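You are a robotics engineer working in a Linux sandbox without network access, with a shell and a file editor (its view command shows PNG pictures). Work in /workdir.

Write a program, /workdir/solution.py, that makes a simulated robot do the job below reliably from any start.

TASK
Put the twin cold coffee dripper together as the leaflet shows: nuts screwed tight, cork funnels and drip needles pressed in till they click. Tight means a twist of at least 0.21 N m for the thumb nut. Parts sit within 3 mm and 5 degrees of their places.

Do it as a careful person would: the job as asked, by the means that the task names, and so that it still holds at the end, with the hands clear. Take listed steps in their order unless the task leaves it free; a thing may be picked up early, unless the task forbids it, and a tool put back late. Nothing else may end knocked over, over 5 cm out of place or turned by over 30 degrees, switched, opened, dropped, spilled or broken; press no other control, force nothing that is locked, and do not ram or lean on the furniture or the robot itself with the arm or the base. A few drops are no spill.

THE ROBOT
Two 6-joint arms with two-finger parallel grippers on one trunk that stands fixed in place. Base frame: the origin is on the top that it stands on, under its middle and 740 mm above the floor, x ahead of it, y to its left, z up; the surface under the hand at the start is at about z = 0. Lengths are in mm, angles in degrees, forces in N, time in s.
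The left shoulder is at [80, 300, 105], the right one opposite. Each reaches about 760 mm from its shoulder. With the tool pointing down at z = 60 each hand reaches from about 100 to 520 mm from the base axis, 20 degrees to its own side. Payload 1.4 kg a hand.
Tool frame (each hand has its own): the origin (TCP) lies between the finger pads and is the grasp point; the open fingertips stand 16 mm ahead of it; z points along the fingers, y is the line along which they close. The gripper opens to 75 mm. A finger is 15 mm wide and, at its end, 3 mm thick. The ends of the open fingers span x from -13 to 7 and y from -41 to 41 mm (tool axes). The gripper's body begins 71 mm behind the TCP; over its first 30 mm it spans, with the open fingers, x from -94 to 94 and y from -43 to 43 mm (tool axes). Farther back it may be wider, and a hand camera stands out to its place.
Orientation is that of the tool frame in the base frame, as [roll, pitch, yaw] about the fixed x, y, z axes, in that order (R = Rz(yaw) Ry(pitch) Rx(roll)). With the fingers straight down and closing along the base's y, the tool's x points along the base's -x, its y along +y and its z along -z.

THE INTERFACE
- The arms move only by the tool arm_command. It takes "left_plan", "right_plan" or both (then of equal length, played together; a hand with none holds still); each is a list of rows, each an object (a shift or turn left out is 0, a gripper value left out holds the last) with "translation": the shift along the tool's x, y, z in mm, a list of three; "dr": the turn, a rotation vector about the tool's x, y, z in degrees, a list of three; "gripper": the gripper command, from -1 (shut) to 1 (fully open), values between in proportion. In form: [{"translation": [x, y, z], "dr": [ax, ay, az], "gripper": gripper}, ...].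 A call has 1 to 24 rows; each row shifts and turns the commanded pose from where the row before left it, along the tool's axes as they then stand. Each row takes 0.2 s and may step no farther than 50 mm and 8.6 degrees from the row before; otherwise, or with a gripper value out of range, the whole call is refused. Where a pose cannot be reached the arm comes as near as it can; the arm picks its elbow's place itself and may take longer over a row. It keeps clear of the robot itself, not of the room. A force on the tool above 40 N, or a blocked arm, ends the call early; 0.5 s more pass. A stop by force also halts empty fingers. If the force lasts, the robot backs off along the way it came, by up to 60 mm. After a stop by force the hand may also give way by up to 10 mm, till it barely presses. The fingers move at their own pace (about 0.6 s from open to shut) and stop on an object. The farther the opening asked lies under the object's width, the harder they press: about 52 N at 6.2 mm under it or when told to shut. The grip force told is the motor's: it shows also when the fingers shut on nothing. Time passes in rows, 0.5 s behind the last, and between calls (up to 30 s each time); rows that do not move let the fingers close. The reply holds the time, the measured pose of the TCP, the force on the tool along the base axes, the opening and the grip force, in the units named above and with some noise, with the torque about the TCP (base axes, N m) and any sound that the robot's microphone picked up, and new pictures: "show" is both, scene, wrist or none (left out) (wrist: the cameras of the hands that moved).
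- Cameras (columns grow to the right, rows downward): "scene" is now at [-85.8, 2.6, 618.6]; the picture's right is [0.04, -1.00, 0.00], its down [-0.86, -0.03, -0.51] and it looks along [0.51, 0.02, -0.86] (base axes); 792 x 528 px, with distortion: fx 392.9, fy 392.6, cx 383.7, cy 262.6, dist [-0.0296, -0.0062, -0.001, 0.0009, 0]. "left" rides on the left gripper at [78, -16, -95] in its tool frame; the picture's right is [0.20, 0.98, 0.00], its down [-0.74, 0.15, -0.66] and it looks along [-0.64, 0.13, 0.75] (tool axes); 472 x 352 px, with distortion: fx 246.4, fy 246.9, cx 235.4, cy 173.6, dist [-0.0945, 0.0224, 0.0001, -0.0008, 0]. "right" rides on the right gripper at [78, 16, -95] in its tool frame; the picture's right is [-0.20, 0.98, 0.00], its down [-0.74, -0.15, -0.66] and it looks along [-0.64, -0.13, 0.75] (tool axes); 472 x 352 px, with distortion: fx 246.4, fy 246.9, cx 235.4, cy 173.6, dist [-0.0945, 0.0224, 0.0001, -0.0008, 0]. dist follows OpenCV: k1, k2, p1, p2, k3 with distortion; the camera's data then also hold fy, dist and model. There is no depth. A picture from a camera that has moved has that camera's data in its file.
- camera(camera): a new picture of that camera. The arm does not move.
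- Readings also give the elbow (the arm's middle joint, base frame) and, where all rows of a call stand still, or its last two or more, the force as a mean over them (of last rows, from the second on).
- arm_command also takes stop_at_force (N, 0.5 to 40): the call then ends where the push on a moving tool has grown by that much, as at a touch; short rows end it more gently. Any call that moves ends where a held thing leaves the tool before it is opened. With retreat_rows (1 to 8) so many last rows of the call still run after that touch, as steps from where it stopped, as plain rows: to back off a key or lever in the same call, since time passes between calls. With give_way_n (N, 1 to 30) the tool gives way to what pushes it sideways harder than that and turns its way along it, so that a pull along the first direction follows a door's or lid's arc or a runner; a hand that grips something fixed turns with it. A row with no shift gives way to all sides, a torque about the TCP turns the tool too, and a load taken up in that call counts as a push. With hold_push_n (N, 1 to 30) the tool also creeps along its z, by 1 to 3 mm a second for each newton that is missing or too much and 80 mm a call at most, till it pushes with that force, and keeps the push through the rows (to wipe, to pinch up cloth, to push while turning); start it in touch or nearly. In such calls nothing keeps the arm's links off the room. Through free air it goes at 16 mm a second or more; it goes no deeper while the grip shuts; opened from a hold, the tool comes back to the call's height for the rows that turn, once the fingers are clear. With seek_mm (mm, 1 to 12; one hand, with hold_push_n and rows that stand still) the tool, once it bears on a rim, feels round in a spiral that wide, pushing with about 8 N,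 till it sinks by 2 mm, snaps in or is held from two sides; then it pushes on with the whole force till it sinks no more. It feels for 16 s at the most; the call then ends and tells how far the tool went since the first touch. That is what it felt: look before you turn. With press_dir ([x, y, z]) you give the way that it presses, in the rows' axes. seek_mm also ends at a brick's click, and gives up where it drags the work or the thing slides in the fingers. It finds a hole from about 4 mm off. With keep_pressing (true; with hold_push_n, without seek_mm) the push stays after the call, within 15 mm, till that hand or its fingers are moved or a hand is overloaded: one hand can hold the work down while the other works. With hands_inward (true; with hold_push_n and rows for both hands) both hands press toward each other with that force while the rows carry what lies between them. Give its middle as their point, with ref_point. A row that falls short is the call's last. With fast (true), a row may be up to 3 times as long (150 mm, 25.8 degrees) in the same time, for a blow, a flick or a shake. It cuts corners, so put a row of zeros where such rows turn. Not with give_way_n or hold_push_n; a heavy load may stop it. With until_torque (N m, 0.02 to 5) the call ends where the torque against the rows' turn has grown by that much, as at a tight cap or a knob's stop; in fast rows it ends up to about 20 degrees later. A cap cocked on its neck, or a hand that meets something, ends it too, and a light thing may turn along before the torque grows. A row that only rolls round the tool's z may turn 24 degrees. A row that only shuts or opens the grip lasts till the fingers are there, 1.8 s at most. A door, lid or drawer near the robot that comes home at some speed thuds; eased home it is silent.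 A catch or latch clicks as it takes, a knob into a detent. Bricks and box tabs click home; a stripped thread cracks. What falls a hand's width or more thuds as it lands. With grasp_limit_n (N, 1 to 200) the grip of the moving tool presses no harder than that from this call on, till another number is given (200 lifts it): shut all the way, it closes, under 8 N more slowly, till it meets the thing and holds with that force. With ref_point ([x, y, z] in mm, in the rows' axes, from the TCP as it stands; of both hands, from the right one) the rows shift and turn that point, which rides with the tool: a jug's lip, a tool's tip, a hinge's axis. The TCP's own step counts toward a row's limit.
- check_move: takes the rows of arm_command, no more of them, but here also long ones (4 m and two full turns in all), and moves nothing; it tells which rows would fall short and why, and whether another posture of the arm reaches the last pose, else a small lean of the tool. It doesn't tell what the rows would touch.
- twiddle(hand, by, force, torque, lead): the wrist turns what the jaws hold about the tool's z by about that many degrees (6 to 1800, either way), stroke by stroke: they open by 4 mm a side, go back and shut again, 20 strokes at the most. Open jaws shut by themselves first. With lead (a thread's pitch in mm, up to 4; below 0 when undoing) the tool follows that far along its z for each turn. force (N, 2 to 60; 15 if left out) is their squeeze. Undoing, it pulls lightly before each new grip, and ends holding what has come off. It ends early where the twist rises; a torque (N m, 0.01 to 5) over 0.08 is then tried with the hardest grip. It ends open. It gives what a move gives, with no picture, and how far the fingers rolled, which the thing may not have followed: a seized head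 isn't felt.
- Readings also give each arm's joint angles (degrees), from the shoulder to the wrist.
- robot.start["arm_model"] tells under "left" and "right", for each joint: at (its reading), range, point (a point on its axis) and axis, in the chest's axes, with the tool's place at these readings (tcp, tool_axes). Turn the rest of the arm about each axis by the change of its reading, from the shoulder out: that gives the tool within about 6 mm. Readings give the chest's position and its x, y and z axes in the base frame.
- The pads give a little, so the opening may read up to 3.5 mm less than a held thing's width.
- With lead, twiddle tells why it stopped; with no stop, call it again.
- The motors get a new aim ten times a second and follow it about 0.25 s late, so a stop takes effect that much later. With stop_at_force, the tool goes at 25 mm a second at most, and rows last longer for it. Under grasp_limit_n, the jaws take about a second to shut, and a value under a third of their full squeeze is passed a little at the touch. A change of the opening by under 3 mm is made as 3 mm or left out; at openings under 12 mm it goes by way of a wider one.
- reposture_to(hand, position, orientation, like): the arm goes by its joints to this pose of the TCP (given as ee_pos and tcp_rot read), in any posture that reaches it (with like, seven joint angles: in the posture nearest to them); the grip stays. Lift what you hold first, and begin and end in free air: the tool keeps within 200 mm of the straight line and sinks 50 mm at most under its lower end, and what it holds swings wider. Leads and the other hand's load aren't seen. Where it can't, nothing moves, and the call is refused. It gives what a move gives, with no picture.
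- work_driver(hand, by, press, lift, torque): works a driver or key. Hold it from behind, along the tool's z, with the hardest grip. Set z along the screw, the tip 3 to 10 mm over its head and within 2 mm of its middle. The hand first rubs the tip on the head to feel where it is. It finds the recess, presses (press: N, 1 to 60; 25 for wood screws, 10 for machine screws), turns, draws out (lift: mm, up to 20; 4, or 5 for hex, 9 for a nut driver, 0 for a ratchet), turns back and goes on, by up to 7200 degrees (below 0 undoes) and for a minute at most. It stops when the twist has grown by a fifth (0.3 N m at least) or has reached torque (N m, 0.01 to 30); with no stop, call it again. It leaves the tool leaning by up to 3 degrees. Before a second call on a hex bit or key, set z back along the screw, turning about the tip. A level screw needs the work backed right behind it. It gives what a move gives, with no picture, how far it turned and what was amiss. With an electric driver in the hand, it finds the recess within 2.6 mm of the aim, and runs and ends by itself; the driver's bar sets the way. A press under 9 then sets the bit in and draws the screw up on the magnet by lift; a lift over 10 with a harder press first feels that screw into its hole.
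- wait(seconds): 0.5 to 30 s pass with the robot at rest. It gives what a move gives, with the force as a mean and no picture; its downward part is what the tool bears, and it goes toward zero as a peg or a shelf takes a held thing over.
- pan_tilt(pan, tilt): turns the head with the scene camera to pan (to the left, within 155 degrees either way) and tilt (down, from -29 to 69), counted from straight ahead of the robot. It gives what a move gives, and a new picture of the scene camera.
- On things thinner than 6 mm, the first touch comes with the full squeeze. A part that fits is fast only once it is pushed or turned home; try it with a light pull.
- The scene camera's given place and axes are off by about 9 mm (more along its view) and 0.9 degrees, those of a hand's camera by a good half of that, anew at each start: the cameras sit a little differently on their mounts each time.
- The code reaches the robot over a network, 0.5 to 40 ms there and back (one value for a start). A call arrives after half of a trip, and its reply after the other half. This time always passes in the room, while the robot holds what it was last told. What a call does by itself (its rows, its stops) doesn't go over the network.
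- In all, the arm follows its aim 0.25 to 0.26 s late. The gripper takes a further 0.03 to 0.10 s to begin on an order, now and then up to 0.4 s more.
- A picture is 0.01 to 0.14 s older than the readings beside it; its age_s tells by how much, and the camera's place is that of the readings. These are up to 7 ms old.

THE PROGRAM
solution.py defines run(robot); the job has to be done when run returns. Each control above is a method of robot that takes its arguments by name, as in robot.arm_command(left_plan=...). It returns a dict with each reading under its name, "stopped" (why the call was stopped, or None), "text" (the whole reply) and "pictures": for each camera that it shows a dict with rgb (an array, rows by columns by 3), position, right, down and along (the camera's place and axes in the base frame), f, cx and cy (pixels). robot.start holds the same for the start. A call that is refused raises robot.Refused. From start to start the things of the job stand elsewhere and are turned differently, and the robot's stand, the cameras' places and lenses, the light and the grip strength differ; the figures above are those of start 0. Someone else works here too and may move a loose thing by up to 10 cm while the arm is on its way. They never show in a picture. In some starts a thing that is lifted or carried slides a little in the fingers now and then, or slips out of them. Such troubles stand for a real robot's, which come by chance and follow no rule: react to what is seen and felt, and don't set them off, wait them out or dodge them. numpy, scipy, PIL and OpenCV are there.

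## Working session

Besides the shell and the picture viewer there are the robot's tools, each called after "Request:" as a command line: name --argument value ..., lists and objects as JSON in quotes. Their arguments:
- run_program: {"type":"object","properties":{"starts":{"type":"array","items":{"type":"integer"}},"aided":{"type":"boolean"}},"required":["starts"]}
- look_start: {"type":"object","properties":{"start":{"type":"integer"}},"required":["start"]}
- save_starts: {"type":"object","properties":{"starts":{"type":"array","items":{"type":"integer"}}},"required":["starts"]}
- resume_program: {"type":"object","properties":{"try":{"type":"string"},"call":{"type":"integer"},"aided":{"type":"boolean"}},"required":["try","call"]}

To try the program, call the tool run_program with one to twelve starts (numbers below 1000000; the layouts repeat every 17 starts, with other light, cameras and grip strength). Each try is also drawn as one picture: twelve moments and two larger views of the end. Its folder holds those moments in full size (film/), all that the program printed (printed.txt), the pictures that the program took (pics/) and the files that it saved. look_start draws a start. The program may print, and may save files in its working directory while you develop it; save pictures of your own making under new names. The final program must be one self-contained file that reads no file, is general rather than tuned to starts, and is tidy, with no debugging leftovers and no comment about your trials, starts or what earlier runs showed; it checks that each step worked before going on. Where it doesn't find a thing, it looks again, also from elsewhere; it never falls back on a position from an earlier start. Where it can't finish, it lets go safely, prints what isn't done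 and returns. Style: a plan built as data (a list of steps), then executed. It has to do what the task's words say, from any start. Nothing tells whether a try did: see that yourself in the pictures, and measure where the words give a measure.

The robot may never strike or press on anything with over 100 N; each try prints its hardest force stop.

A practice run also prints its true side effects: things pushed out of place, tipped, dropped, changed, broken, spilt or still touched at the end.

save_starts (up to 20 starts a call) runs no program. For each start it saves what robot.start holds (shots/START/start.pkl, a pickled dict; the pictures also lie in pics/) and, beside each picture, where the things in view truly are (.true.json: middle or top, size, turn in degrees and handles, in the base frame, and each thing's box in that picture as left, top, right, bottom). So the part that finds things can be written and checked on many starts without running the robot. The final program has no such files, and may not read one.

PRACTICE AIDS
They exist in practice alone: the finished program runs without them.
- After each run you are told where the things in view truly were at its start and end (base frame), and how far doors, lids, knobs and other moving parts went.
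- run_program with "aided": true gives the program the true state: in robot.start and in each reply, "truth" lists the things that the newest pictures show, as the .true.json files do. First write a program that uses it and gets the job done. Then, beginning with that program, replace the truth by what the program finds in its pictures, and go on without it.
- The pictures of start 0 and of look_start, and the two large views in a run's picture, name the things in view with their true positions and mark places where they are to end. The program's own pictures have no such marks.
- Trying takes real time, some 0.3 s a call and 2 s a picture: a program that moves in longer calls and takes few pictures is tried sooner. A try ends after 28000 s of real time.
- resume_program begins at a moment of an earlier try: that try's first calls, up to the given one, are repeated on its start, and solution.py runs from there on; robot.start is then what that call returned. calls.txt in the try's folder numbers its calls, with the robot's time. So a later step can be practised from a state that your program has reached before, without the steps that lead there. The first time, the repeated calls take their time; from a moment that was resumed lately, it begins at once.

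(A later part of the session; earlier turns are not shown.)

```bash
cd /workdir && wc -l src/* && cat dev/conf.txt && cat src/j_job.py
```

```text
   142 src/a_geometry.py
   180 src/b_shapes.py
   268 src/c_vision.py
   403 src/d_arm.py
   194 src/e_finding.py
   283 src/f_survey.py
   149 src/g_grasping.py
   102 src/h_plan.py
   185 src/i_workplace.py
   520 src/j_job.py
    13 src/z_main.py
  2439 total
{'inspect':0.3}


# ---------------------------------------------------------------------------
# Handling the parts
# ---------------------------------------------------------------------------
HOVER = 10.0  # height over a rim from which the hand looks before it goes in
PRESSING_FORCES = (19, 19, 19, 22, 22, 26, 26, 30)  # N, one after the other
PRELOAD = 12.0  # N with which a press begins
THREAD_TURNS, THREAD_PITCH = 6.0, 1.0
TIGHT_TWIST = 0.30  # N m; safely over what is asked, and under that at which the fingers slip
LEAST_TWIST = 0.25  # as the mean of many readings, where the fingers do slip


def spiral(count):
    """Offsets along and across the camera's view that cover ever more ground around the middle."""
    return [np.sqrt(k) * np.array([1.4 * np.cos(2.4 * k), 0.8 * np.sin(2.4 * k), 0]) for k in range(count)]


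def looks_seated(thing, off):
    """Whether a part that seems to be off its place by a shift and a turn may still be in it; it cannot be too low."""
    return norm(off[:2]) < 5 and off[2] < 3.5 and norm(off[3:5]) < (3.5 if thing.shape.height > 50 else 6)


class Job(Workplace):
    """The steps of the plan."""

    def __init__(self, robot):
        super().__init__(robot)
        self.way_out = []  # postures that lead back up from where the hand has gone down
        self.turned = {}  # degrees by which each nut has been screwed down
        self.fastened = set()  # the parts that have clicked or are tight

    # -- places ---------------------------------------------------------------

    def seat_pose(self, step):
        return self.world.seat(*step.key)

    def beside(self, step):
        return [thing for (kind, place), thing in self.world.fitted.items() if kind in SEATS[step.kind].beside and place * step.place >= 0]

    def seat_berth(self, step):
        seat, world = SEATS[step.kind], self.world
        assembly = [world.base, *world.fitted.values()]
        obstacles = [thing for thing in world.things if thing.kind != step.kind or thing in assembly]
        return Berth(step.kind, HOLDS[step.kind], raised(self.seat_pose(step), seat.stop), seat.rims[0] + HOVER - seat.stop,
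                     obstacles, world.clutter, self.beside(step), assembly)

    def sources(self, kind):
        """Berths of the parts that are still to be fitted; of one alone, if that is astray."""
        world, berths = self.world, []
        loose = [thing for thing in world.of_kind(kind) if thing not in world.fitted.values()]
        for thing in [thing for thing in loose if world.astray(thing)][:1] or loose:
            hold = HOLDS[kind] if thing.upright else HOLDS.get(f"lying {kind}", HOLDS[kind])
            surface = apply(thing.pose, thing.shape.surface)
            touching = [other for other in world.things if other is not thing and other.distance(surface).min() < 3]
            lift = max(hold.lift, (SEATS[kind].rims[0] + HOVER) * world.on_base(thing))
            berths.append(Berth(kind, hold, thing.pose, lift, world.things, world.clutter, [thing] + touching))
        return berths

    def free_spots(self, kind, hold, lying=False):
        """Berths where a part can be left on the bare table, the roomiest first; the shelf goes back on its rest."""
        world = self.world
        obstacles = [thing for thing in world.things if thing is not self.arm.load]
        if lying:
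            stances = [resting(kind, tilt, yaw) for tilt in FALLEN_TILTS.get(kind, ())[:1] for yaw in range(0, 360, 45)]
        else:
            stances = [turn(Z, yaw_of(world.base.pose) + yaw) for yaw in {"leg": (0, 90), "needle": (), "shelf": ()}.get(kind, (0,))]
            for rest in world.of_kind("shelf rest") if kind == "shelf" else ():
                yield Berth(kind, hold, raised(rest.pose, rest.shape.height), hold.lift, obstacles, world.clutter, [rest], [rest])
        places = np.array([(x, y, 0) for x in range(140, 500, 20) for y in range(-600, 601, 20)], float)
        room = np.min([thing.distance(places + 10 * UP) for thing in obstacles + ROBOT_BODY + [world.clutter]], 0)
        room[~world.near_base(places, 380)] = 0
        while room.max() > 50:
            place = places[room.argmax()]
            room[norm(places - place, axis=1) < 50] = 0
            for stance in stances:
                yield Berth(kind, hold, shift(*place) @ stance, hold.lift, obstacles, world.clutter, mates=[])

    # -- going down to a berth and back up --------------------------------------

    def descend(self, way):
        """From the top of a way up to where it becomes straight, and a picture from there."""
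        self.way_out = way
        return self.arm.view(self.arm.follow(way[:-SLANT_STEPS - 2:-1], rest=2, show="wrist"))

    def leave(self):
        """Back up to the height for travelling, and a picture from there."""
        arm, way = self.arm, self.way_out
        self.way_out = []
        nearest = norm(arm.tool(way)[:, :3, 3] - arm.tool()[:3, 3], axis=1).argmin()
        return arm.view(arm.follow(way[min(nearest + 1, len(way) - 1):] + arm.bias, rest=2, show="wrist"))

    def steer(self, poses, **options):
        """Move the load through nearby poses."""
        return self.arm.glide(self.holding(np.array(poses)), **options)

    def holding(self, poses):
        arm = self.arm
        return arm.eased(poses @ inv(arm.grip), arm.hold.cant, arm.grip[:3, 3])

    def height_over(self, goal):
        return self.arm.load.foot[2] - goal[2, 3]

    # -- taking -----------------------------------------------------------------

    def fetch(self, step):
        """Take up a part in such a way that it can be brought to its place."""
        for attempt in range(10):
            if not self.world.searched or not self.sources(step.kind):
                self.search()
            sources, seat = self.sources(step.kind), self.seat_berth(step)
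            if not sources:
                raise DeadEnd(f"no {step.kind} is to be found")
            carry = self.next_carry(sources, seat)
            if self.take(carry, look_around=attempt < 3):
                if carry.target is seat:
                    return
                self.set_down(carry.target)
        raise Trouble(f"the {step.kind} is not where it seemed to be")

    def next_carry(self, sources, seat):
        """The way to bring a part to its seat or, if it lies awkwardly, to a handier spot first."""
        kind, hold, thing = seat.kind, sources[0].hold, sources[0].close[0]
        direct = Carry(NO_MERIT) if self.world.astray(thing) and kind != "needle" else best_carry(sources, seat, self.arms)
        if direct.merit > GOOD_MERIT:
            return direct
        options = [replace(direct, merit=direct.merit + 15)] if direct.arm else []
        for lying in (False,) if thing.upright else (False, True):
            for spot in self.free_spots(kind, hold, lying):
                carry = best_carry(sources, spot, self.arms, staging=True)
                if carry.arm:
                    erecting = lying and kind != "needle"
                    goal = replace(spot, pose=standing(*spot.pose[:2, 3])) if erecting else seat
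                    onward = best_carry([spot.as_source()], goal, self.arms, staging=erecting)
                    if onward.arm:
                        options.append(replace(carry, merit=min(carry.merit, onward.merit - 10) - 25 * lying))
                if any(option.merit > GOOD_MERIT + 15 - 2 * len(options) - 25 * lying for option in options):
                    return max(options, key=lambda option: option.merit)
        if not options:
            raise Trouble(f"neither hand can get at the {kind}")
        return max(options, key=lambda option: option.merit)

    def take(self, carry, look_around):
        """Take up a part; tells whether things were as expected, and it did."""
        self.use(carry.arm)
        arm, world, source = self.arm, self.world, carry.source
        thing, hold = source.close[0], source.hold
        DEV("take", thing.kind, thing.foot, arm.name, carry.merit, 180 - tilt_of(carry.grasp), heading_of(thing.pose @ carry.grasp), "to", carry.target.pose[:3, 3], tilt_of(carry.target.pose))
        views = [self.go_and_look(source.way_up(arm, carry.grasp)[-1], hold.opening)]
        near = [other for other in world.things if other.kind in LOOSE_KINDS and other not in world.fitted.values()
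                and other is not thing and look_around and norm(other.foot - thing.foot) < 200 and views[0].steepness(other.foot) > 0.5]
        as_known = world.review(views[0], [thing] + near)
        DEV("view", "approach", views[0], [thing] + near, world.things)
        if as_known:
            views.append(self.descend(replace(source, pose=thing.pose).way_up(arm, carry.grasp)))
            as_known = world.review(views[1], [thing])
            if not as_known:
                DEV("view", "look", views[1], [thing], world.things)
                views.append(self.leave())
        if not as_known:
            world.find_missing(views[-1])
            if thing not in world.things:
                arm.shunned.append(views[0].reading)
            return False
        pose = pinpoint(views, thing, world.things)
        DEV("view", "look", views[1], [Thing(thing.kind, pose)], [other for other in world.things if other is not thing])
        DEV("truth", arm, Thing(thing.kind, pose))
        self.way_out = replace(source, pose=pose).way_up(arm, carry.grasp)
        tool = pose @ carry.grasp
        heights = np.linspace(source.lift, 1, int(source.lift / 10) + 2)[1:]
        arm.glide(arm.eased(np.array([raised(tool, height) for height in heights]), hold.cant, hold.pads))
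        arm.settle(tool)
        self.close_on(source)
        slip = difference(inv(arm.tool()) @ pose, inv(carry.grasp), hold.pads)
        arm.load, arm.hold, arm.grip = thing, hold, nudge(slip * [1, 0, 1, 0, 1, 0], hold.pads) @ inv(carry.grasp)
        DEV("gripped", arm.opening, slip)
        if thing.kind == "shelf" and not world.of_kind("shelf rest"):
            world.things.append(Thing("shelf rest", pose @ shift(z=-FIXTURES["shelf"][0])))
        self.check_load(self.leave(), carry.target)
        return True

    def check_load(self, view, target):
        """Make sure that the part is still between the fingers, and that it has not slid on its way to a seat."""
        arm, thing = self.arm, self.arm.load
        if abs(arm.opening - arm.hold.width) > 5:
            raise Trouble(f"the {thing.kind} has left the fingers")
        others = [other for other in self.world.things if other is not thing]
        slid, proof = find_slide(view, thing, arm.tool() @ shift(*arm.hold.pads), opaque(others))
        DEV("truth", arm, thing)
        DEV("view", "inhand", view, [slid if proof > arm.hold.proof else thing], others)
        if proof > arm.hold.proof:
            DEV("SLID", slid.foot - thing.foot, proof)
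            thing.pose, arm.grip = slid.pose, inv(arm.tool()) @ slid.pose
            if self.world.base in target.mates and thing.kind != "needle":
                raise Trouble(f"the {thing.kind} has slid in the fingers")

    # -- putting ----------------------------------------------------------------

    def bring(self, berth):
        """Carry the load to just above a berth. Returns its turn there, and a picture."""
        arm = self.arm
        merit, grasp = berth.best(arm, inv(arm.grip))
        DEV("bring", merit, heading_of(berth.pose @ grasp))
        if merit < NO_MERIT:
            raise Trouble(f"the {berth.kind} cannot be brought there as it is held")
        spin = grasp @ arm.grip
        self.check_load(self.go_and_look(berth.way_up(arm, grasp)[-1]), berth)
        view = self.descend(berth.way_up(arm, spin @ inv(arm.grip)))
        self.check_load(view, berth)
        return spin, view

    def set_down(self, spot):
        """Lower the load on a free spot till it comes no further, and leave it there."""
        goal = spot.pose @ self.bring(spot)[0]
        self.poise(raised(goal, 12), 2.0)
        for depth in range(-5, -36, -6):
            if not self.lower(goal, depth, depth + 3.5, 0):
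                break
        self.let_go(shift(*(self.arm.load.foot - goal[:3, 3])[:2]) @ goal)
        self.leave()

    def put_aside(self, stances=(False, True)):
        """Set the load down on the best of the free spots, if there is any; lying only if it has to be."""
        arm = self.arm
        for lying in stances:
            spots = list(self.free_spots(arm.load.kind, arm.hold, lying))
            merits = [spot.best(arm, inv(arm.grip))[0] - 0.02 * norm(spot.pose[:3, 3] - arm.load.foot) for spot in spots]
            if max(merits, default=NO_MERIT) > NO_MERIT:
                return self.set_down(spots[np.argmax(merits)])

    def let_go(self, pose):
        thing, self.arm.load = self.arm.load, None
        thing.pose = pose
        self.release(self.arm.hold.opening)

    def release(self, opening):
        """Take the strain off the arm, then open the fingers."""
        self.arm.follow([self.arm.joints], rest=0)
        self.arm.follow([self.arm.aim], opening=opening, rest=3)

    def poise(self, pose, tolerance=0.9):
        """Bring the load to rest at a pose, always coming from above so that the joints' friction acts alike."""
        arm = self.arm
        for _ in range(5):
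            self.steer([raised(pose, height) for height in (5.5, 5.5, 2.5, 0)])
            error = arm.load.foot - pose[:3, 3]
            good = norm(error[:2]) < tolerance and abs(error[2]) < 3.5
            DEV("poise", error)
            if norm(error) > 20:
                raise Trouble(f"the {arm.load.kind} has met something")
            arm.learn_bias(self.holding(pose), 0.3 if good else 0.7)
            if good:
                return

    def lower(self, goal, end, enough, shove):
        """Lower the load to a height over a pose, with a push if it sticks; tells whether it came down far enough."""
        arm, start = self.arm, self.height_over(goal)
        if start > end + 2:
            self.steer([raised(goal, height) for height in np.linspace(start, end, int((start - end) / 4) + 2)[1:]])
        if shove and self.height_over(goal) > enough:
            DEV("shove", shove, self.height_over(goal))
            joints = arm.joints_for(self.holding(raised(goal, end + 2)))
            arm.follow([joints + arm.bias + shove * arm.give(joints, arm.grip[:3, 3])], rest=0)
        DEV("lower", difference(arm.load.pose, goal, arm.load.foot), end, enough)
        return self.height_over(goal) < enough

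    def pass_rim(self, goal, rim, end, shove):
        """Try to bring the load past a rim and on down to a height; tells whether it went in."""
        self.poise(raised(goal, rim + 5))
        if rim - end > 6:
            if not self.lower(goal, rim - 6, rim - 3.5, shove):
                return False
            goal = shift(*(self.arm.load.foot - goal[:3, 3]) * [0.5, 0.5, 0]) @ goal
        return self.lower(goal, end - 2, end + min(3, 0.4 * rim), shove)

    def rise(self, goal, height):
        """Bring the load back up to a height over a pose, and take a picture from there."""
        heights = np.linspace(self.height_over(goal), height, int(abs(height - self.height_over(goal)) / 8) + 2)
        return self.arm.view(self.steer([raised(goal, height) for height in heights], rest=1, show="wrist"))

    def fit(self, step):
        """Put a part in its place."""
        seat = SEATS[step.kind]
        if step.key in self.world.fitted:
            return
        if not self.arm.load:
            self.fetch(step)
        arm, thing, berth = self.arm, self.arm.load, self.seat_berth(step)
        spin, view = self.bring(berth)
        arm.clicked = False
        for rim, end in zip(seat.rims, [rim + HOVER for rim in seat.rims[1:]] + [seat.stop]):
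            for offset in spiral(seat.pecks):
                goal = self.seat_for_arm(step, view) @ spin
                DEV("goal", offset, difference(goal, self.seat_pose(step) @ spin, goal[:3, 3]))
                goal = shift(*apply(turn(Z, heading_of(arm.tool())), offset + [seat.lead, 0, 0])) @ goal
                if self.pass_rim(goal, rim, end, seat.shove):
                    break
                view = self.rise(goal, rim + HOVER)
                self.check_load(view, berth)
            else:
                raise Trouble(f"the {step.kind} does not go in")
            if end > seat.stop:
                view = arm.view()
                self.check_load(view, berth)
        self.world.fitted[step.key] = thing
        self.turned[thing] = 0.0
        if arm.clicked:
            self.fastened.add(thing)
        self.let_go(raised(self.seat_pose(step), seat.rest * (not arm.clicked)) @ spin)
        if not self.seems_seated(self.leave(), step):
            self.inspect(step)

    def seat_for_arm(self, step, view):
        """A seat in terms of the arm. The shelf hides its own, so it is taken to be off as much as the place where the shelf lay."""
        if step.kind == "shelf":
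            surveyed = next(thing for thing in self.world.first_seen if thing.kind == "shelf")
            rest = self.world.of_kind("shelf rest")[0]
            error = inv(surveyed.pose) @ raised(rest.pose, rest.shape.height)
            if norm(error[:3, 3]) < 8 and abs(yaw_of(error)) < 1:
                return self.seat_pose(step) @ error
        return Sighting(self.world, view, step).seat()

    def seems_seated(self, view, step):
        """Whether one picture leaves no doubt that a part sits in its place."""
        world = self.world
        thing = world.fitted.pop(step.key)
        sighting = Sighting(world, view, step)
        world.fitted[step.key] = thing
        expected = sighting.seat() @ inv(self.seat_pose(step)) @ thing.pose
        view, others = view.suited_to(thing.kind), [seen for other, seen in sighting.copies.items() if other is not thing]
        seated, astray = thing.close_up(expected), thing.close_up(expected)
        align([view], [seated], others, expected, [1.5, 1.5, 1.5, 0.7, 0.7, 0], search=True)
        off = align([view], [astray], others, expected, [3, 3, 4, 4, 4, 0], search=True)
        match, rival = view.bears_out(seated, others), view.bears_out(astray, others)
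        DEV("VERIFY", str(step), off, match, rival)
        DEV("view", "verify", view, [astray], others)
        DEV("truth", self.arm, thing)
        return match > 0.5 * sure(thing.kind) and (rival < 1.15 * match + 0.03 or looks_seated(thing, off))

    def inspect(self, step):
        """Make sure from two sides that a part sits in its place; if it does not, it counts as a loose part again."""
        world, thing = self.world, self.world.fitted[step.key]
        seen, credit = self.examine(thing)
        DEV("INSPECT", difference(seen.pose, thing.pose, thing.middle))
        if credit > 0.6 * BORNE_OUT and looks_seated(thing, difference(seen.pose, thing.pose, thing.middle)):
            return
        del world.fitted[step.key]
        self.fastened.discard(thing)
        if credit < BORNE_OUT:
            world.lose(thing)
            raise Trouble(f"the {thing.kind} is not in its place")
        thing.pose = seen.pose
        raise Trouble(f"the {thing.kind} sits askew")

    # -- fastening --------------------------------------------------------------

    def fastening_berth(self, step, force=0.0):
        world, thing = self.world, self.world.fitted[step.key]
        return Berth(step.kind, HOLDS[SEATS[step.kind].handle or step.kind], standing(*thing.foot, yaw_of(world.base.pose)), 18,
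                     world.things, world.clutter, [thing] + self.beside(step), force=force)

    def approach(self, step, berth, arm, grasp):
        """Bring the hand down to a part that is in its place; returns its berth as the camera sees it."""
        self.use(arm)
        way = berth.way_up(arm, grasp)
        self.go(way[-1], berth.hold.opening)
        seen = Sighting(self.world, self.descend(way), step).seat()
        berth = replace(berth, pose=seen @ inv(self.seat_pose(step)) @ berth.pose)
        self.way_out = berth.way_up(arm, grasp)
        arm.glide([raised(berth.pose, height) @ grasp for height in (10, 5, 1)])
        arm.settle(berth.pose @ grasp)
        return berth

    def close_on(self, berth):
        arm = self.arm
        arm.follow([arm.aim], opening=0, rest=4)
        if abs(arm.opening - berth.hold.width) > 4:
            arm.shunned.append(arm.joints)
            raise Trouble(f"the fingers did not close on the {berth.kind}")

    def press(self, step):
        """Press a part in till it clicks."""
        self.fit(step)
        thing = self.world.fitted[step.key]
        if thing in self.fastened:
            return
        berth = self.fastening_berth(step, PRESSING_FORCES[3])
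        hold, carry = berth.hold, best_carry([berth], berth, self.arms)
        if carry.arm is None:
            raise Trouble(f"neither hand can press the {step.kind}")
        self.approach(step, berth, carry.arm, carry.grasp)
        if hold.width < hold.opening:
            self.close_on(berth)
        arm, start = self.arm, self.arm.joints
        with suppress(Trouble):  # under this strain the arm may count as blocked; the click alone tells
            self.bear_down(hold.pads)
        if arm.clicked:
            self.fastened.add(thing)
            thing.pose = self.seat_pose(step)
        arm.resync(arm.joints_for(blend(arm.tool(start), arm.tool(), 0.5)))
        self.release(hold.opening)
        self.leave()
        if thing not in self.fastened:
            arm.shunned.append(start)
            raise Trouble(f"the {step.kind} did not click")

    def bear_down(self, point):
        """Press straight down with a point of the tool, ever harder, till something clicks."""
        arm, start = self.arm, self.arm.joints
        give, arm.clicked = arm.give(start, point), False
        arm.follow([start + share * PRELOAD * give for share in (0.5, 0.5, 1)], rest=0)
        way, spin = (give @ arm.jacobian(start, point)).reshape(2, 3) @ link_poses(arm.aim, arm.side)[-1][:3, :3]
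        for force in PRESSING_FORCES:
            if not arm.clicked:
                arm.command([{"dr": (0.7 * spin).tolist()}] * 3, hold_push_n=force, press_dir=(way / norm(way)).tolist())
                DEV("press", force, apply(arm.tool(), point) - apply(arm.tool(start), point))

    def best_stroke(self, berth):
        """The arm and the grasp for the longest clockwise stroke about a nut, and its length."""
        turns, options = np.arange(350, -1, -10.0), []
        for rank, arm in enumerate(self.arms):
            for lean in HOLDS["nut"].leans:
                grasps = turn(Z, turns) @ HOLDS["nut"].grasp(lean)
                merits = berth.merits(arm, grasps)
                for steps in range(4, 15):
                    worst = np.min([np.roll(merits, -k) for k in range(steps + 1)], 0)
                    options.append((4 * steps + worst.max() - 6 * rank - 0.3 * abs(lean - 22), arm, grasps[worst.argmax()], 10.0 * steps))
        merit, arm, grasp, stroke = max(options, key=lambda option: option[0])
        if merit < NO_MERIT:
            raise Trouble("neither hand can turn the nut")
        DEV("stroke", arm.name, merit, 180 - tilt_of(grasp), heading_of(grasp), stroke)
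        return arm, grasp, stroke

    def tighten(self, step):
        """Screw a nut down stroke by stroke, till the wrist feels that it is tight."""
        self.fit(step)
        nut, hold, berth = self.world.fitted[step.key], HOLDS["nut"], self.fastening_berth(step)
        if nut in self.fastened:
            return
        arm, grasp, stroke = self.best_stroke(berth)
        berth = self.approach(step, berth, arm, grasp)
        seat = raised(berth.pose, -self.nut_height(nut))

        def swing(start, end, pace, opening, pause, rest):
            """Set the fingers, wait so many rows for them, and turn the hand about the nut."""
            angles = np.linspace(start, end, int(np.ceil(abs(end - start) / pace)) + 1)[1:]
            aims = arm.joints_for(raised(seat, self.nut_height(nut) - 0.5) @ turn(Z, -angles) @ grasp) + arm.bias
            arm.send([arm.aim] * pause + [*aims] + [aims[-1]] * rest, {0: opening}, fast=True)

        idle, twists, angle = [0.055], [0.0], 0.0  # idle: the twists that the joints' friction alone shows
        limit = max(self.turned[nut], 360 * THREAD_TURNS) + 400
        while nut not in self.fastened and self.turned[nut] < limit:
            if angle > stroke - 5:
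                swing(angle, 0, 23, hold.opening - 6, 2, 1)
                angle = 0.0
            free = 360 * THREAD_TURNS - 120 - self.turned[nut]
            by = min(stroke - angle, free if free > 24 else 24 if twists[-1] < 0.07 else 9 if twists[-1] < 0.18 else 5)
            swing(angle, angle + by, 17, 0, 0 if angle else 3, 2)
            angle, self.turned[nut] = angle + by, self.turned[nut] + by
            nut.pose = raised(self.seat_pose(step), self.nut_height(nut))
            if abs(arm.opening - hold.width) > 4:
                raise Trouble("the fingers lost the nut")
            if free > 24:
                idle.append(arm.twist)
            twists.append(arm.twist - np.median(idle))
            DEV("twist", self.turned[nut], twists[-1], arm.aim - arm.joints, arm.reply[f"{arm.name}_moment"], arm.opening)
            if twists[-1] > TIGHT_TWIST or np.mean(twists[-8:]) > LEAST_TWIST:
                self.fastened.add(nut)
        self.way_out = replace(berth, pose=seat).way_up(arm, turn(Z, -angle) @ grasp)
        arm.follow([arm.aim], opening=hold.opening, rest=3)
        self.leave()
        if nut not in self.fastened:
            raise Trouble("the nut does not get tight")

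    def nut_height(self, nut):
        return THREAD_PITCH * max(0.0, THREAD_TURNS - self.turned[nut] / 360)

    # -- when things go wrong -----------------------------------------------------

    def recover(self):
        """Relax the arm and bring it up into free air, with whatever it still holds."""
        arm = self.arm
        arm.resync()
        if arm.load and abs(arm.opening - arm.hold.width) > 5:
            self.world.lose(arm.load)
            arm.load = None
        if not arm.load:
            arm.follow([arm.aim], opening=min(FULL_OPENING, max(arm.opening + 16, 34)), rest=3)
        if len(self.way_out):
            self.leave()

    def start_afresh(self, step):
        """After trouble, set down what is held so as to take it anew, or see whether the step's part is still in its place."""
        self.recover()
        if self.arm.load:
            self.put_aside(stances=(False,) if self.seat_berth(step).best(self.arm, inv(self.arm.grip))[0] > NO_MERIT else (False, True))
        elif step.key in self.world.fitted:
            with suppress(Trouble):
                self.inspect(step)

    def attempt(self, step, tries=8):
        for number in range(1, tries + 1):
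            try:
                if number > 1:
                    self.start_afresh(step)
                DEV("step", self, step)
                return getattr(self, step.action)(step)
            except Exception as trouble:
                DEV("TROUBLE", str(step), trouble, *[] if isinstance(trouble, Trouble) else ["CRASH", traceback.format_exc()])
                if number == tries or isinstance(trouble, DeadEnd):
                    raise

    def withdraw(self):
        """Put down what is still in the hand, and get the hands clear."""
        for _ in range(3):
            with suppress(Trouble):
                self.recover()
                if self.arm.load:
                    self.put_aside()
                return self.park()
```

```bash
cd /workdir && cat src/i_*.py src/h_*.py src/z_*.py
```

```text
# ---------------------------------------------------------------------------
# Getting about, and looking around
# ---------------------------------------------------------------------------
CAMERA_DOUBT = [2, 2, 2, 0.3, 0.3, 0.3]  # how far off a calibrated camera may still be
BORNE_OUT = 0.85  # the share of its usual credit that an examined part needs


class Workplace:
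    """The robot at its table. One arm works at a time; the other is parked behind its shoulder."""

    def __init__(self, robot):
        self.robot, self.world = robot, World()
        self.arms = [Arm(robot, name) for name in SIDES]
        self.head = Head(robot, self.arms)

    @property
    def arm(self):
        return self.arms[0]

    def use(self, arm):
        if arm is not self.arm:
            self.park()
            self.arms.reverse()

    def park(self):
        self.go(PARKED[self.arm.side], rest=0)

    def clearance(self, arm, opening=FULL_OPENING):
        cargo = apply(arm.grip, arm.load.shape.surface) if arm.load else None
        return Clearance(arm, self.world.things, self.world.clutter, arm.opening if arm.load else max(opening, arm.opening), cargo)

    def go(self, posture, opening=None, **options):
        """Take the arm to a posture by a free way, halting briefly at each corner."""
        route = find_route(self.arm.aim, posture, self.clearance(self.arm, opening or 0))
        DEV("route", len(route), posture)
        self.arm.bias = np.zeros(6)
        return self.arm.follow(np.repeat(route, 2, 0)[:-1], opening, **options)

    def go_and_look(self, posture, opening=None):
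        return self.arm.view(self.go(posture, opening, rest=2, show="wrist"))

    def viewpoint(self, arm, target, distance, postures=(), eyes=()):
        """The best posture from which a hand's camera sees a place, and its merit; unlike some postures, and away from some eyes."""
        grids = np.meshgrid(np.arange(0, 360, 20.0), [20.0, 35.0, 50.0, 65.0, 80.0], np.arange(0, 360, 30.0))
        azimuth, elevation, roll = (grid.ravel() for grid in grids)
        clearance, sights = self.clearance(arm), shift(*target) @ turn(Z, azimuth) @ turn(Y, 90 + elevation)
        for further in (0, 50, 100):
            cameras = sights @ shift(z=-distance - further) @ turn(Z, roll) @ turn(X, -15)
            joints = arm.joints_for(cameras @ inv(arm.mount))
            merits = 0.5 * elevation - 0.03 * travel(joints, arm.aim) - 0.2 * further
            if len(postures):
                merits += 0.6 * np.min([np.minimum(norm((joints - other)[:, 3:], axis=1), 70) for other in postures], 0)
            if len(eyes):
                merits += 70 * np.min([np.minimum(norm(sights[:, :3, 2] - (target - eye) / norm(target - eye), axis=1), 0.8) for eye in eyes], 0)
            usable = np.flatnonzero((arm.margin(joints) > 4) & (elevation > 30 - 0.1 * target[2]))
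            for k in usable[np.argsort(-merits[usable])]:
                hidden = any(thing.hides(target[None], cameras[k, :3, 3])[0] for thing in self.world.things + ROBOT_BODY
                             if thing.distance(target) > 0)
                if not hidden and (clearance(joints[k]) > TRAVEL_ROOM + 15).all():
                    return merits[k], joints[k]
        return NO_MERIT, None

    def look_at(self, target, distance, earlier=()):
        """A picture of a place by the hand that is better placed for it, from another side than earlier ones; None where there is none."""
        options = [(*self.viewpoint(arm, target, distance, eyes=[view.eye for view in earlier]), arm) for arm in self.arms]
        merit, posture, arm = max(options, key=lambda option: option[0] + 12 * (option[2] is self.arm))
        if posture is not None:
            self.use(arm)
            return self.go_and_look(posture, FULL_OPENING)

    def look_from_head(self, target):
        self.park()
        view = self.head.look(np.degrees(np.arctan2(target[1], target[0] + 40)))
        locate_camera(view, self.world.things, self.world.base.foot, CAMERA_DOUBT)
        return view

    def survey(self):
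        """Find out where things are, and where the hands and cameras truly are."""
        world = self.world
        for arm in self.arms:
            mounted = arm.find_camera_mount(self.robot.start)
            arm.resync()
            arm.follow([np.r_[arm.aim[0], TRAVEL_POSTURE[1:]], np.r_[90 * arm.side, TRAVEL_POSTURE[1:]], PARKED[arm.side]], FULL_OPENING)
            if not mounted:
                arm.find_camera_mount(self.robot.camera(camera=arm.name))
        pan, tilt = self.robot.start["head pan, tilt"]
        views = [self.head.look(pan + aside, tilt) for aside in (0, -35, 35)]
        overview = next((view for view in views if world.find_fixtures(view)), None)
        if overview is None:
            raise Trouble("the base, the shelf and the racks are not all to be seen")
        world.find_missing(overview)
        fit_together([overview], world.things, [self.head], (3, 2, 1.5))
        for view in views:
            if view is not overview:
                view.pose = self.head.camera(view.reading)
                locate_camera(view, world.things, world.base.foot, CAMERA_DOUBT)
                world.find_missing(view)
        world.overviews = views
        world.map_clutter()
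        DEV("view", "overview", overview, world.things, world.things)
        close_ups = []
        for arm in sorted(self.arms, key=lambda arm: arm.side * world.base.foot[1]):
            self.use(arm)
            close_ups += self.calibration_views()
        fit_together([overview] + close_ups, world.things, [self.head, *self.arms], (4, 3, 2, 2, 1.5, 1.5))
        for view in views:
            if view is not overview:
                locate_camera(view, world.things, world.base.foot, CAMERA_DOUBT)
        for view in close_ups:
            DEV("view", "calibration", view, world.things, world.things)
            world.find_missing(view)
        self.search(views + close_ups)
        world.map_clutter()
        DEV("world", self)

    def calibration_views(self):
        """Calibrate the arm at work on three views of the base from different sides."""
        arm, things, target = self.arm, self.world.things, self.world.base.foot + 20 * UP
        views, tried = [], []
        for distance in (340, 300, 260, 320, 280, 340):
            _, posture = self.viewpoint(arm, target, distance, tried)
            if posture is None:
                continue
            tried.append(posture)
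            view = self.go_and_look(posture)
            locate_camera(view, things, target, [9, 9, 6, 1.5, 1.5, 1.5] if views else [26, 26, 14, 4, 4, 4])
            DEV("calibration", arm.name, overall_agreement(view, things, things))
            if overall_agreement(view, things, things) > 0.3:
                views.append(view)
                calibrate(arm, views)
            if len(views) == 3:
                return views
        raise Trouble(f"the {arm.name} hand's camera does not make out the base")

    def search(self, views=()):
        """Look around for the missing parts; if one has been lost, there first, and also for fallen ones."""
        world, views, tried, doubted = self.world, list(views), [], []
        for number in range(16):
            missing = world.missing(SEATS)
            if not missing:
                break
            if world.lost_at is not None and number == 1:
                view = self.look_from_head(world.lost_at)
            else:
                place = world.lost_at if world.lost_at is not None and number == 0 else world.next_look(missing, views, tried)
                tried.append(np.r_[place[:2], world.level_at(place) + 15])
                DEV("search", missing, tried[-1])
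                view = self.look_at(tried[-1], 230, views[-2:])
            if view:
                views.append(view)
                world.find_missing(view)
                DEV("view", "search", view, world.things, world.things)
                for kind in world.missing(SEATS) if world.lost_at is not None else ():
                    self.follow_up(world.find_fallen(view, kind), doubted)
        world.searched = True

    def follow_up(self, finds, doubted):
        """Examine the likeliest of some finds that have not been doubted before, and keep the first that is borne out."""
        for _ in range(2):
            find = next((find for find in finds if all(norm(find.middle - place) > 20 for place in doubted)), None)
            if find:
                doubted.append(find.middle)
                seen, credit = self.examine(find)
                if credit > BORNE_OUT:
                    return self.world.things.append(seen)

    def examine(self, thing):
        """A copy of a part as pictures from two sides show it, and its credit as a share of that which makes a find sure."""
        others, views = [other for other in self.world.things if other is not thing], []
        top = np.r_[thing.middle[:2], apply(thing.pose, thing.shape.surface)[:, 2].max() - 2]
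        for _ in range(2):
            view = self.look_at(top, 150 + 0.6 * thing.shape.extent, views)
            if view:
                locate_camera(view, others, top, CAMERA_DOUBT)
                views.append(view)
        if not views:
            raise Trouble(f"neither hand's camera gets a view of the {thing.kind}")
        seen = fit_freely(views, thing, others)
        credit = overall_credit(views, seen, others)
        DEV("examined", thing.kind, thing.middle, seen.middle, tilt_of(seen.pose), credit)
        DEV("truth", self.arm, seen)
        [DEV("view", "examine", view, [seen], others) for view in views]
        return seen, credit / sure(thing.kind)


# ---------------------------------------------------------------------------
# The plan
# ---------------------------------------------------------------------------
@dataclass(frozen=True)
class Seat:
    """Where a kind of part goes, with heights counted from the table or, for the way in, from the seat."""
    places: tuple  # distances to the left of the base's middle
    height: float
    rims: tuple  # where the part meets the rims that it has to pass
    holder: str  # the part that it moves with
    play: float  # by how much it may stand off there
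    beside: tuple = ()  # kinds of parts that the fingers come close to
    pecks: int = 7  # tries at a rim before it is taken anew
    shove: float = 3.0  # N that may help it past a rim
    lead: float = 0.0  # by how much the hand's camera sees the place too near
    stop: float = 0.0  # where the fingers let go
    rest: float = 0.0  # where it then stays till it is fastened
    fastening: str = None  # the action that fastens it
    handle: str = None  # how it is held for that, if not as it is carried


STATIONS, POSTS = (STATION, -STATION), (POST, -POST)
STUD_HEIGHT = 130.0  # of the middle of a leg's stud over its foot
SEATS = {
    "flask": Seat(STATIONS, 19, (5,), "base", 0.8, shove=4, lead=0.7),
    "cork": Seat(STATIONS, 83.5, (7.5,), "flask", 0.3, ("flask",), stop=5, rest=1.5, fastening="press", handle="cork's top"),
    "leg": Seat(POSTS, 8, (16,), "shelf", 0.6, shove=6, lead=1.0),
    "shelf": Seat((0.0,), 126, (26,), "base", 2.0, ("leg",), shove=4),
    "nut": Seat(POSTS, 136, (16,), "leg", 0.2, ("shelf", "leg"), stop=6, rest=6, fastening="tighten"),
    "cup": Seat(STATIONS, 118, (18,), "shelf", 0.6, ("nut", "shelf")),
    "filter": Seat(STATIONS, 140, (46,), "cup", 0.6, ("shelf", "cup"), lead=1.0),
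    "tank": Seat(STATIONS, 179, (24, 7), "cup", 0.8, ("shelf", "filter", "cup")),
    "needle": Seat(STATIONS, 212, (62, 16), "tank", 0.3, ("cup", "tank"), pecks=20, shove=0, lead=0.5, rest=1, fastening="press"),
    "lid": Seat(STATIONS, 267, (34, 7.5), "tank", 0.4, ("needle", "tank"), stop=5),
}


@dataclass(frozen=True)
class Step:
    action: str  # a method of Job
    kind: str
    place: float

    @property
    def key(self):
        return self.kind, self.place

    def __str__(self):
        side = "left " if self.place > 0 else "right " if self.place < 0 else ""
        return f"{self.action} the {side}{self.kind}"


def build_plan():
    """The steps in the order of the leaflet."""
    return [Step(action, kind, place) for kind, seat in SEATS.items() for place in seat.places for action in ("fit", seat.fastening) if action]


class Sighting:
    """The dripper as a hand's camera sees it, with each part standing off its holder as the picture tells."""

    ARM_SPREAD = np.array([2.5, 2.5, 2, 0.35, 0.35, 0.35])

    def __init__(self, world, view, step):
        self.world, self.key = world, step.key
        self.frame = shift(*world.seat(*self.key)[:3, 3])
        self.copies = {thing: copy(thing) for thing in world.things}
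        self.parts = {key: thing for key, thing in world.fitted.items() if key[1] * step.place >= 0}
        self.fixtures = [thing for thing in world.things if thing.kind in ("base", "leg rack", "needle rack")]
        self.keys = list({*self.parts, self.key})
        plays = [SEATS[key[0]].play * (1 if key in self.parts else 0.3) for key in self.keys]
        shown, scene = [self.copies[thing] for thing in self.fixtures + list(self.parts.values())], list(self.copies.values())
        start = align([view], shown, scene, self.frame, self.ARM_SPREAD, (4,), search=True)
        spread = np.r_[self.ARM_SPREAD, np.outer(plays, [1, 1, 0.15]).ravel()]
        pairs = [(view.suited_to(thing.kind), thing) for thing in shown]
        adjust(pairs, scene, self.assign, spread, (5, 4, 3, 2, 1.5), np.r_[start, np.zeros(3 * len(plays))])
        DEV("locate", difference(self.common, np.eye(4), self.frame[:3, 3]), overall_agreement(view, shown, scene), {key: offset[:2] for key, offset in self.offsets.items() if norm(offset) > 0.4})
        DEV("view", "seat", view, shown, scene)

    def assign(self, values):
        self.common = self.frame @ nudge(values[:6]) @ inv(self.frame)
        self.offsets = dict(zip(self.keys, values[6:].reshape(-1, 3)))
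        for thing in self.fixtures:
            self.copies[thing].pose = self.common @ thing.pose
        for key, thing in self.parts.items():
            motion = self.motion(*key)
            if thing.kind == "leg":  # its foot stays in the slot
                stud = thing.foot + STUD_HEIGHT * UP
                motion = nudge(np.r_[0, 0, 0, np.degrees(np.cross(UP, apply(motion, stud) - stud) / STUD_HEIGHT)], thing.foot)
            self.copies[thing].pose = self.common @ motion @ thing.pose

    def motion(self, kind, place):
        """How a part stands off from where it belongs on the base."""
        key = kind, place * (kind != "shelf")
        if key not in self.offsets:
            return np.eye(4)
        seat, (x, y, yaw) = self.world.seat(*key), self.offsets[key]
        return self.motion(SEATS[kind].holder, place) @ seat @ standing(x, y, 0, yaw) @ inv(seat)

    def seat(self):
        return self.common @ self.motion(*self.key) @ self.world.seat(*self.key)


def run(robot):
    job, plan = Job(robot), build_plan()
    try:
        job.survey()
        while plan:
            job.attempt(plan[0])
            plan.pop(0)
    except Exception as trouble:
        print(f"Stopped, because {trouble}. Not done: {', '.join(map(str, plan))}.")
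    if job.world.clutter:
        job.withdraw()
```

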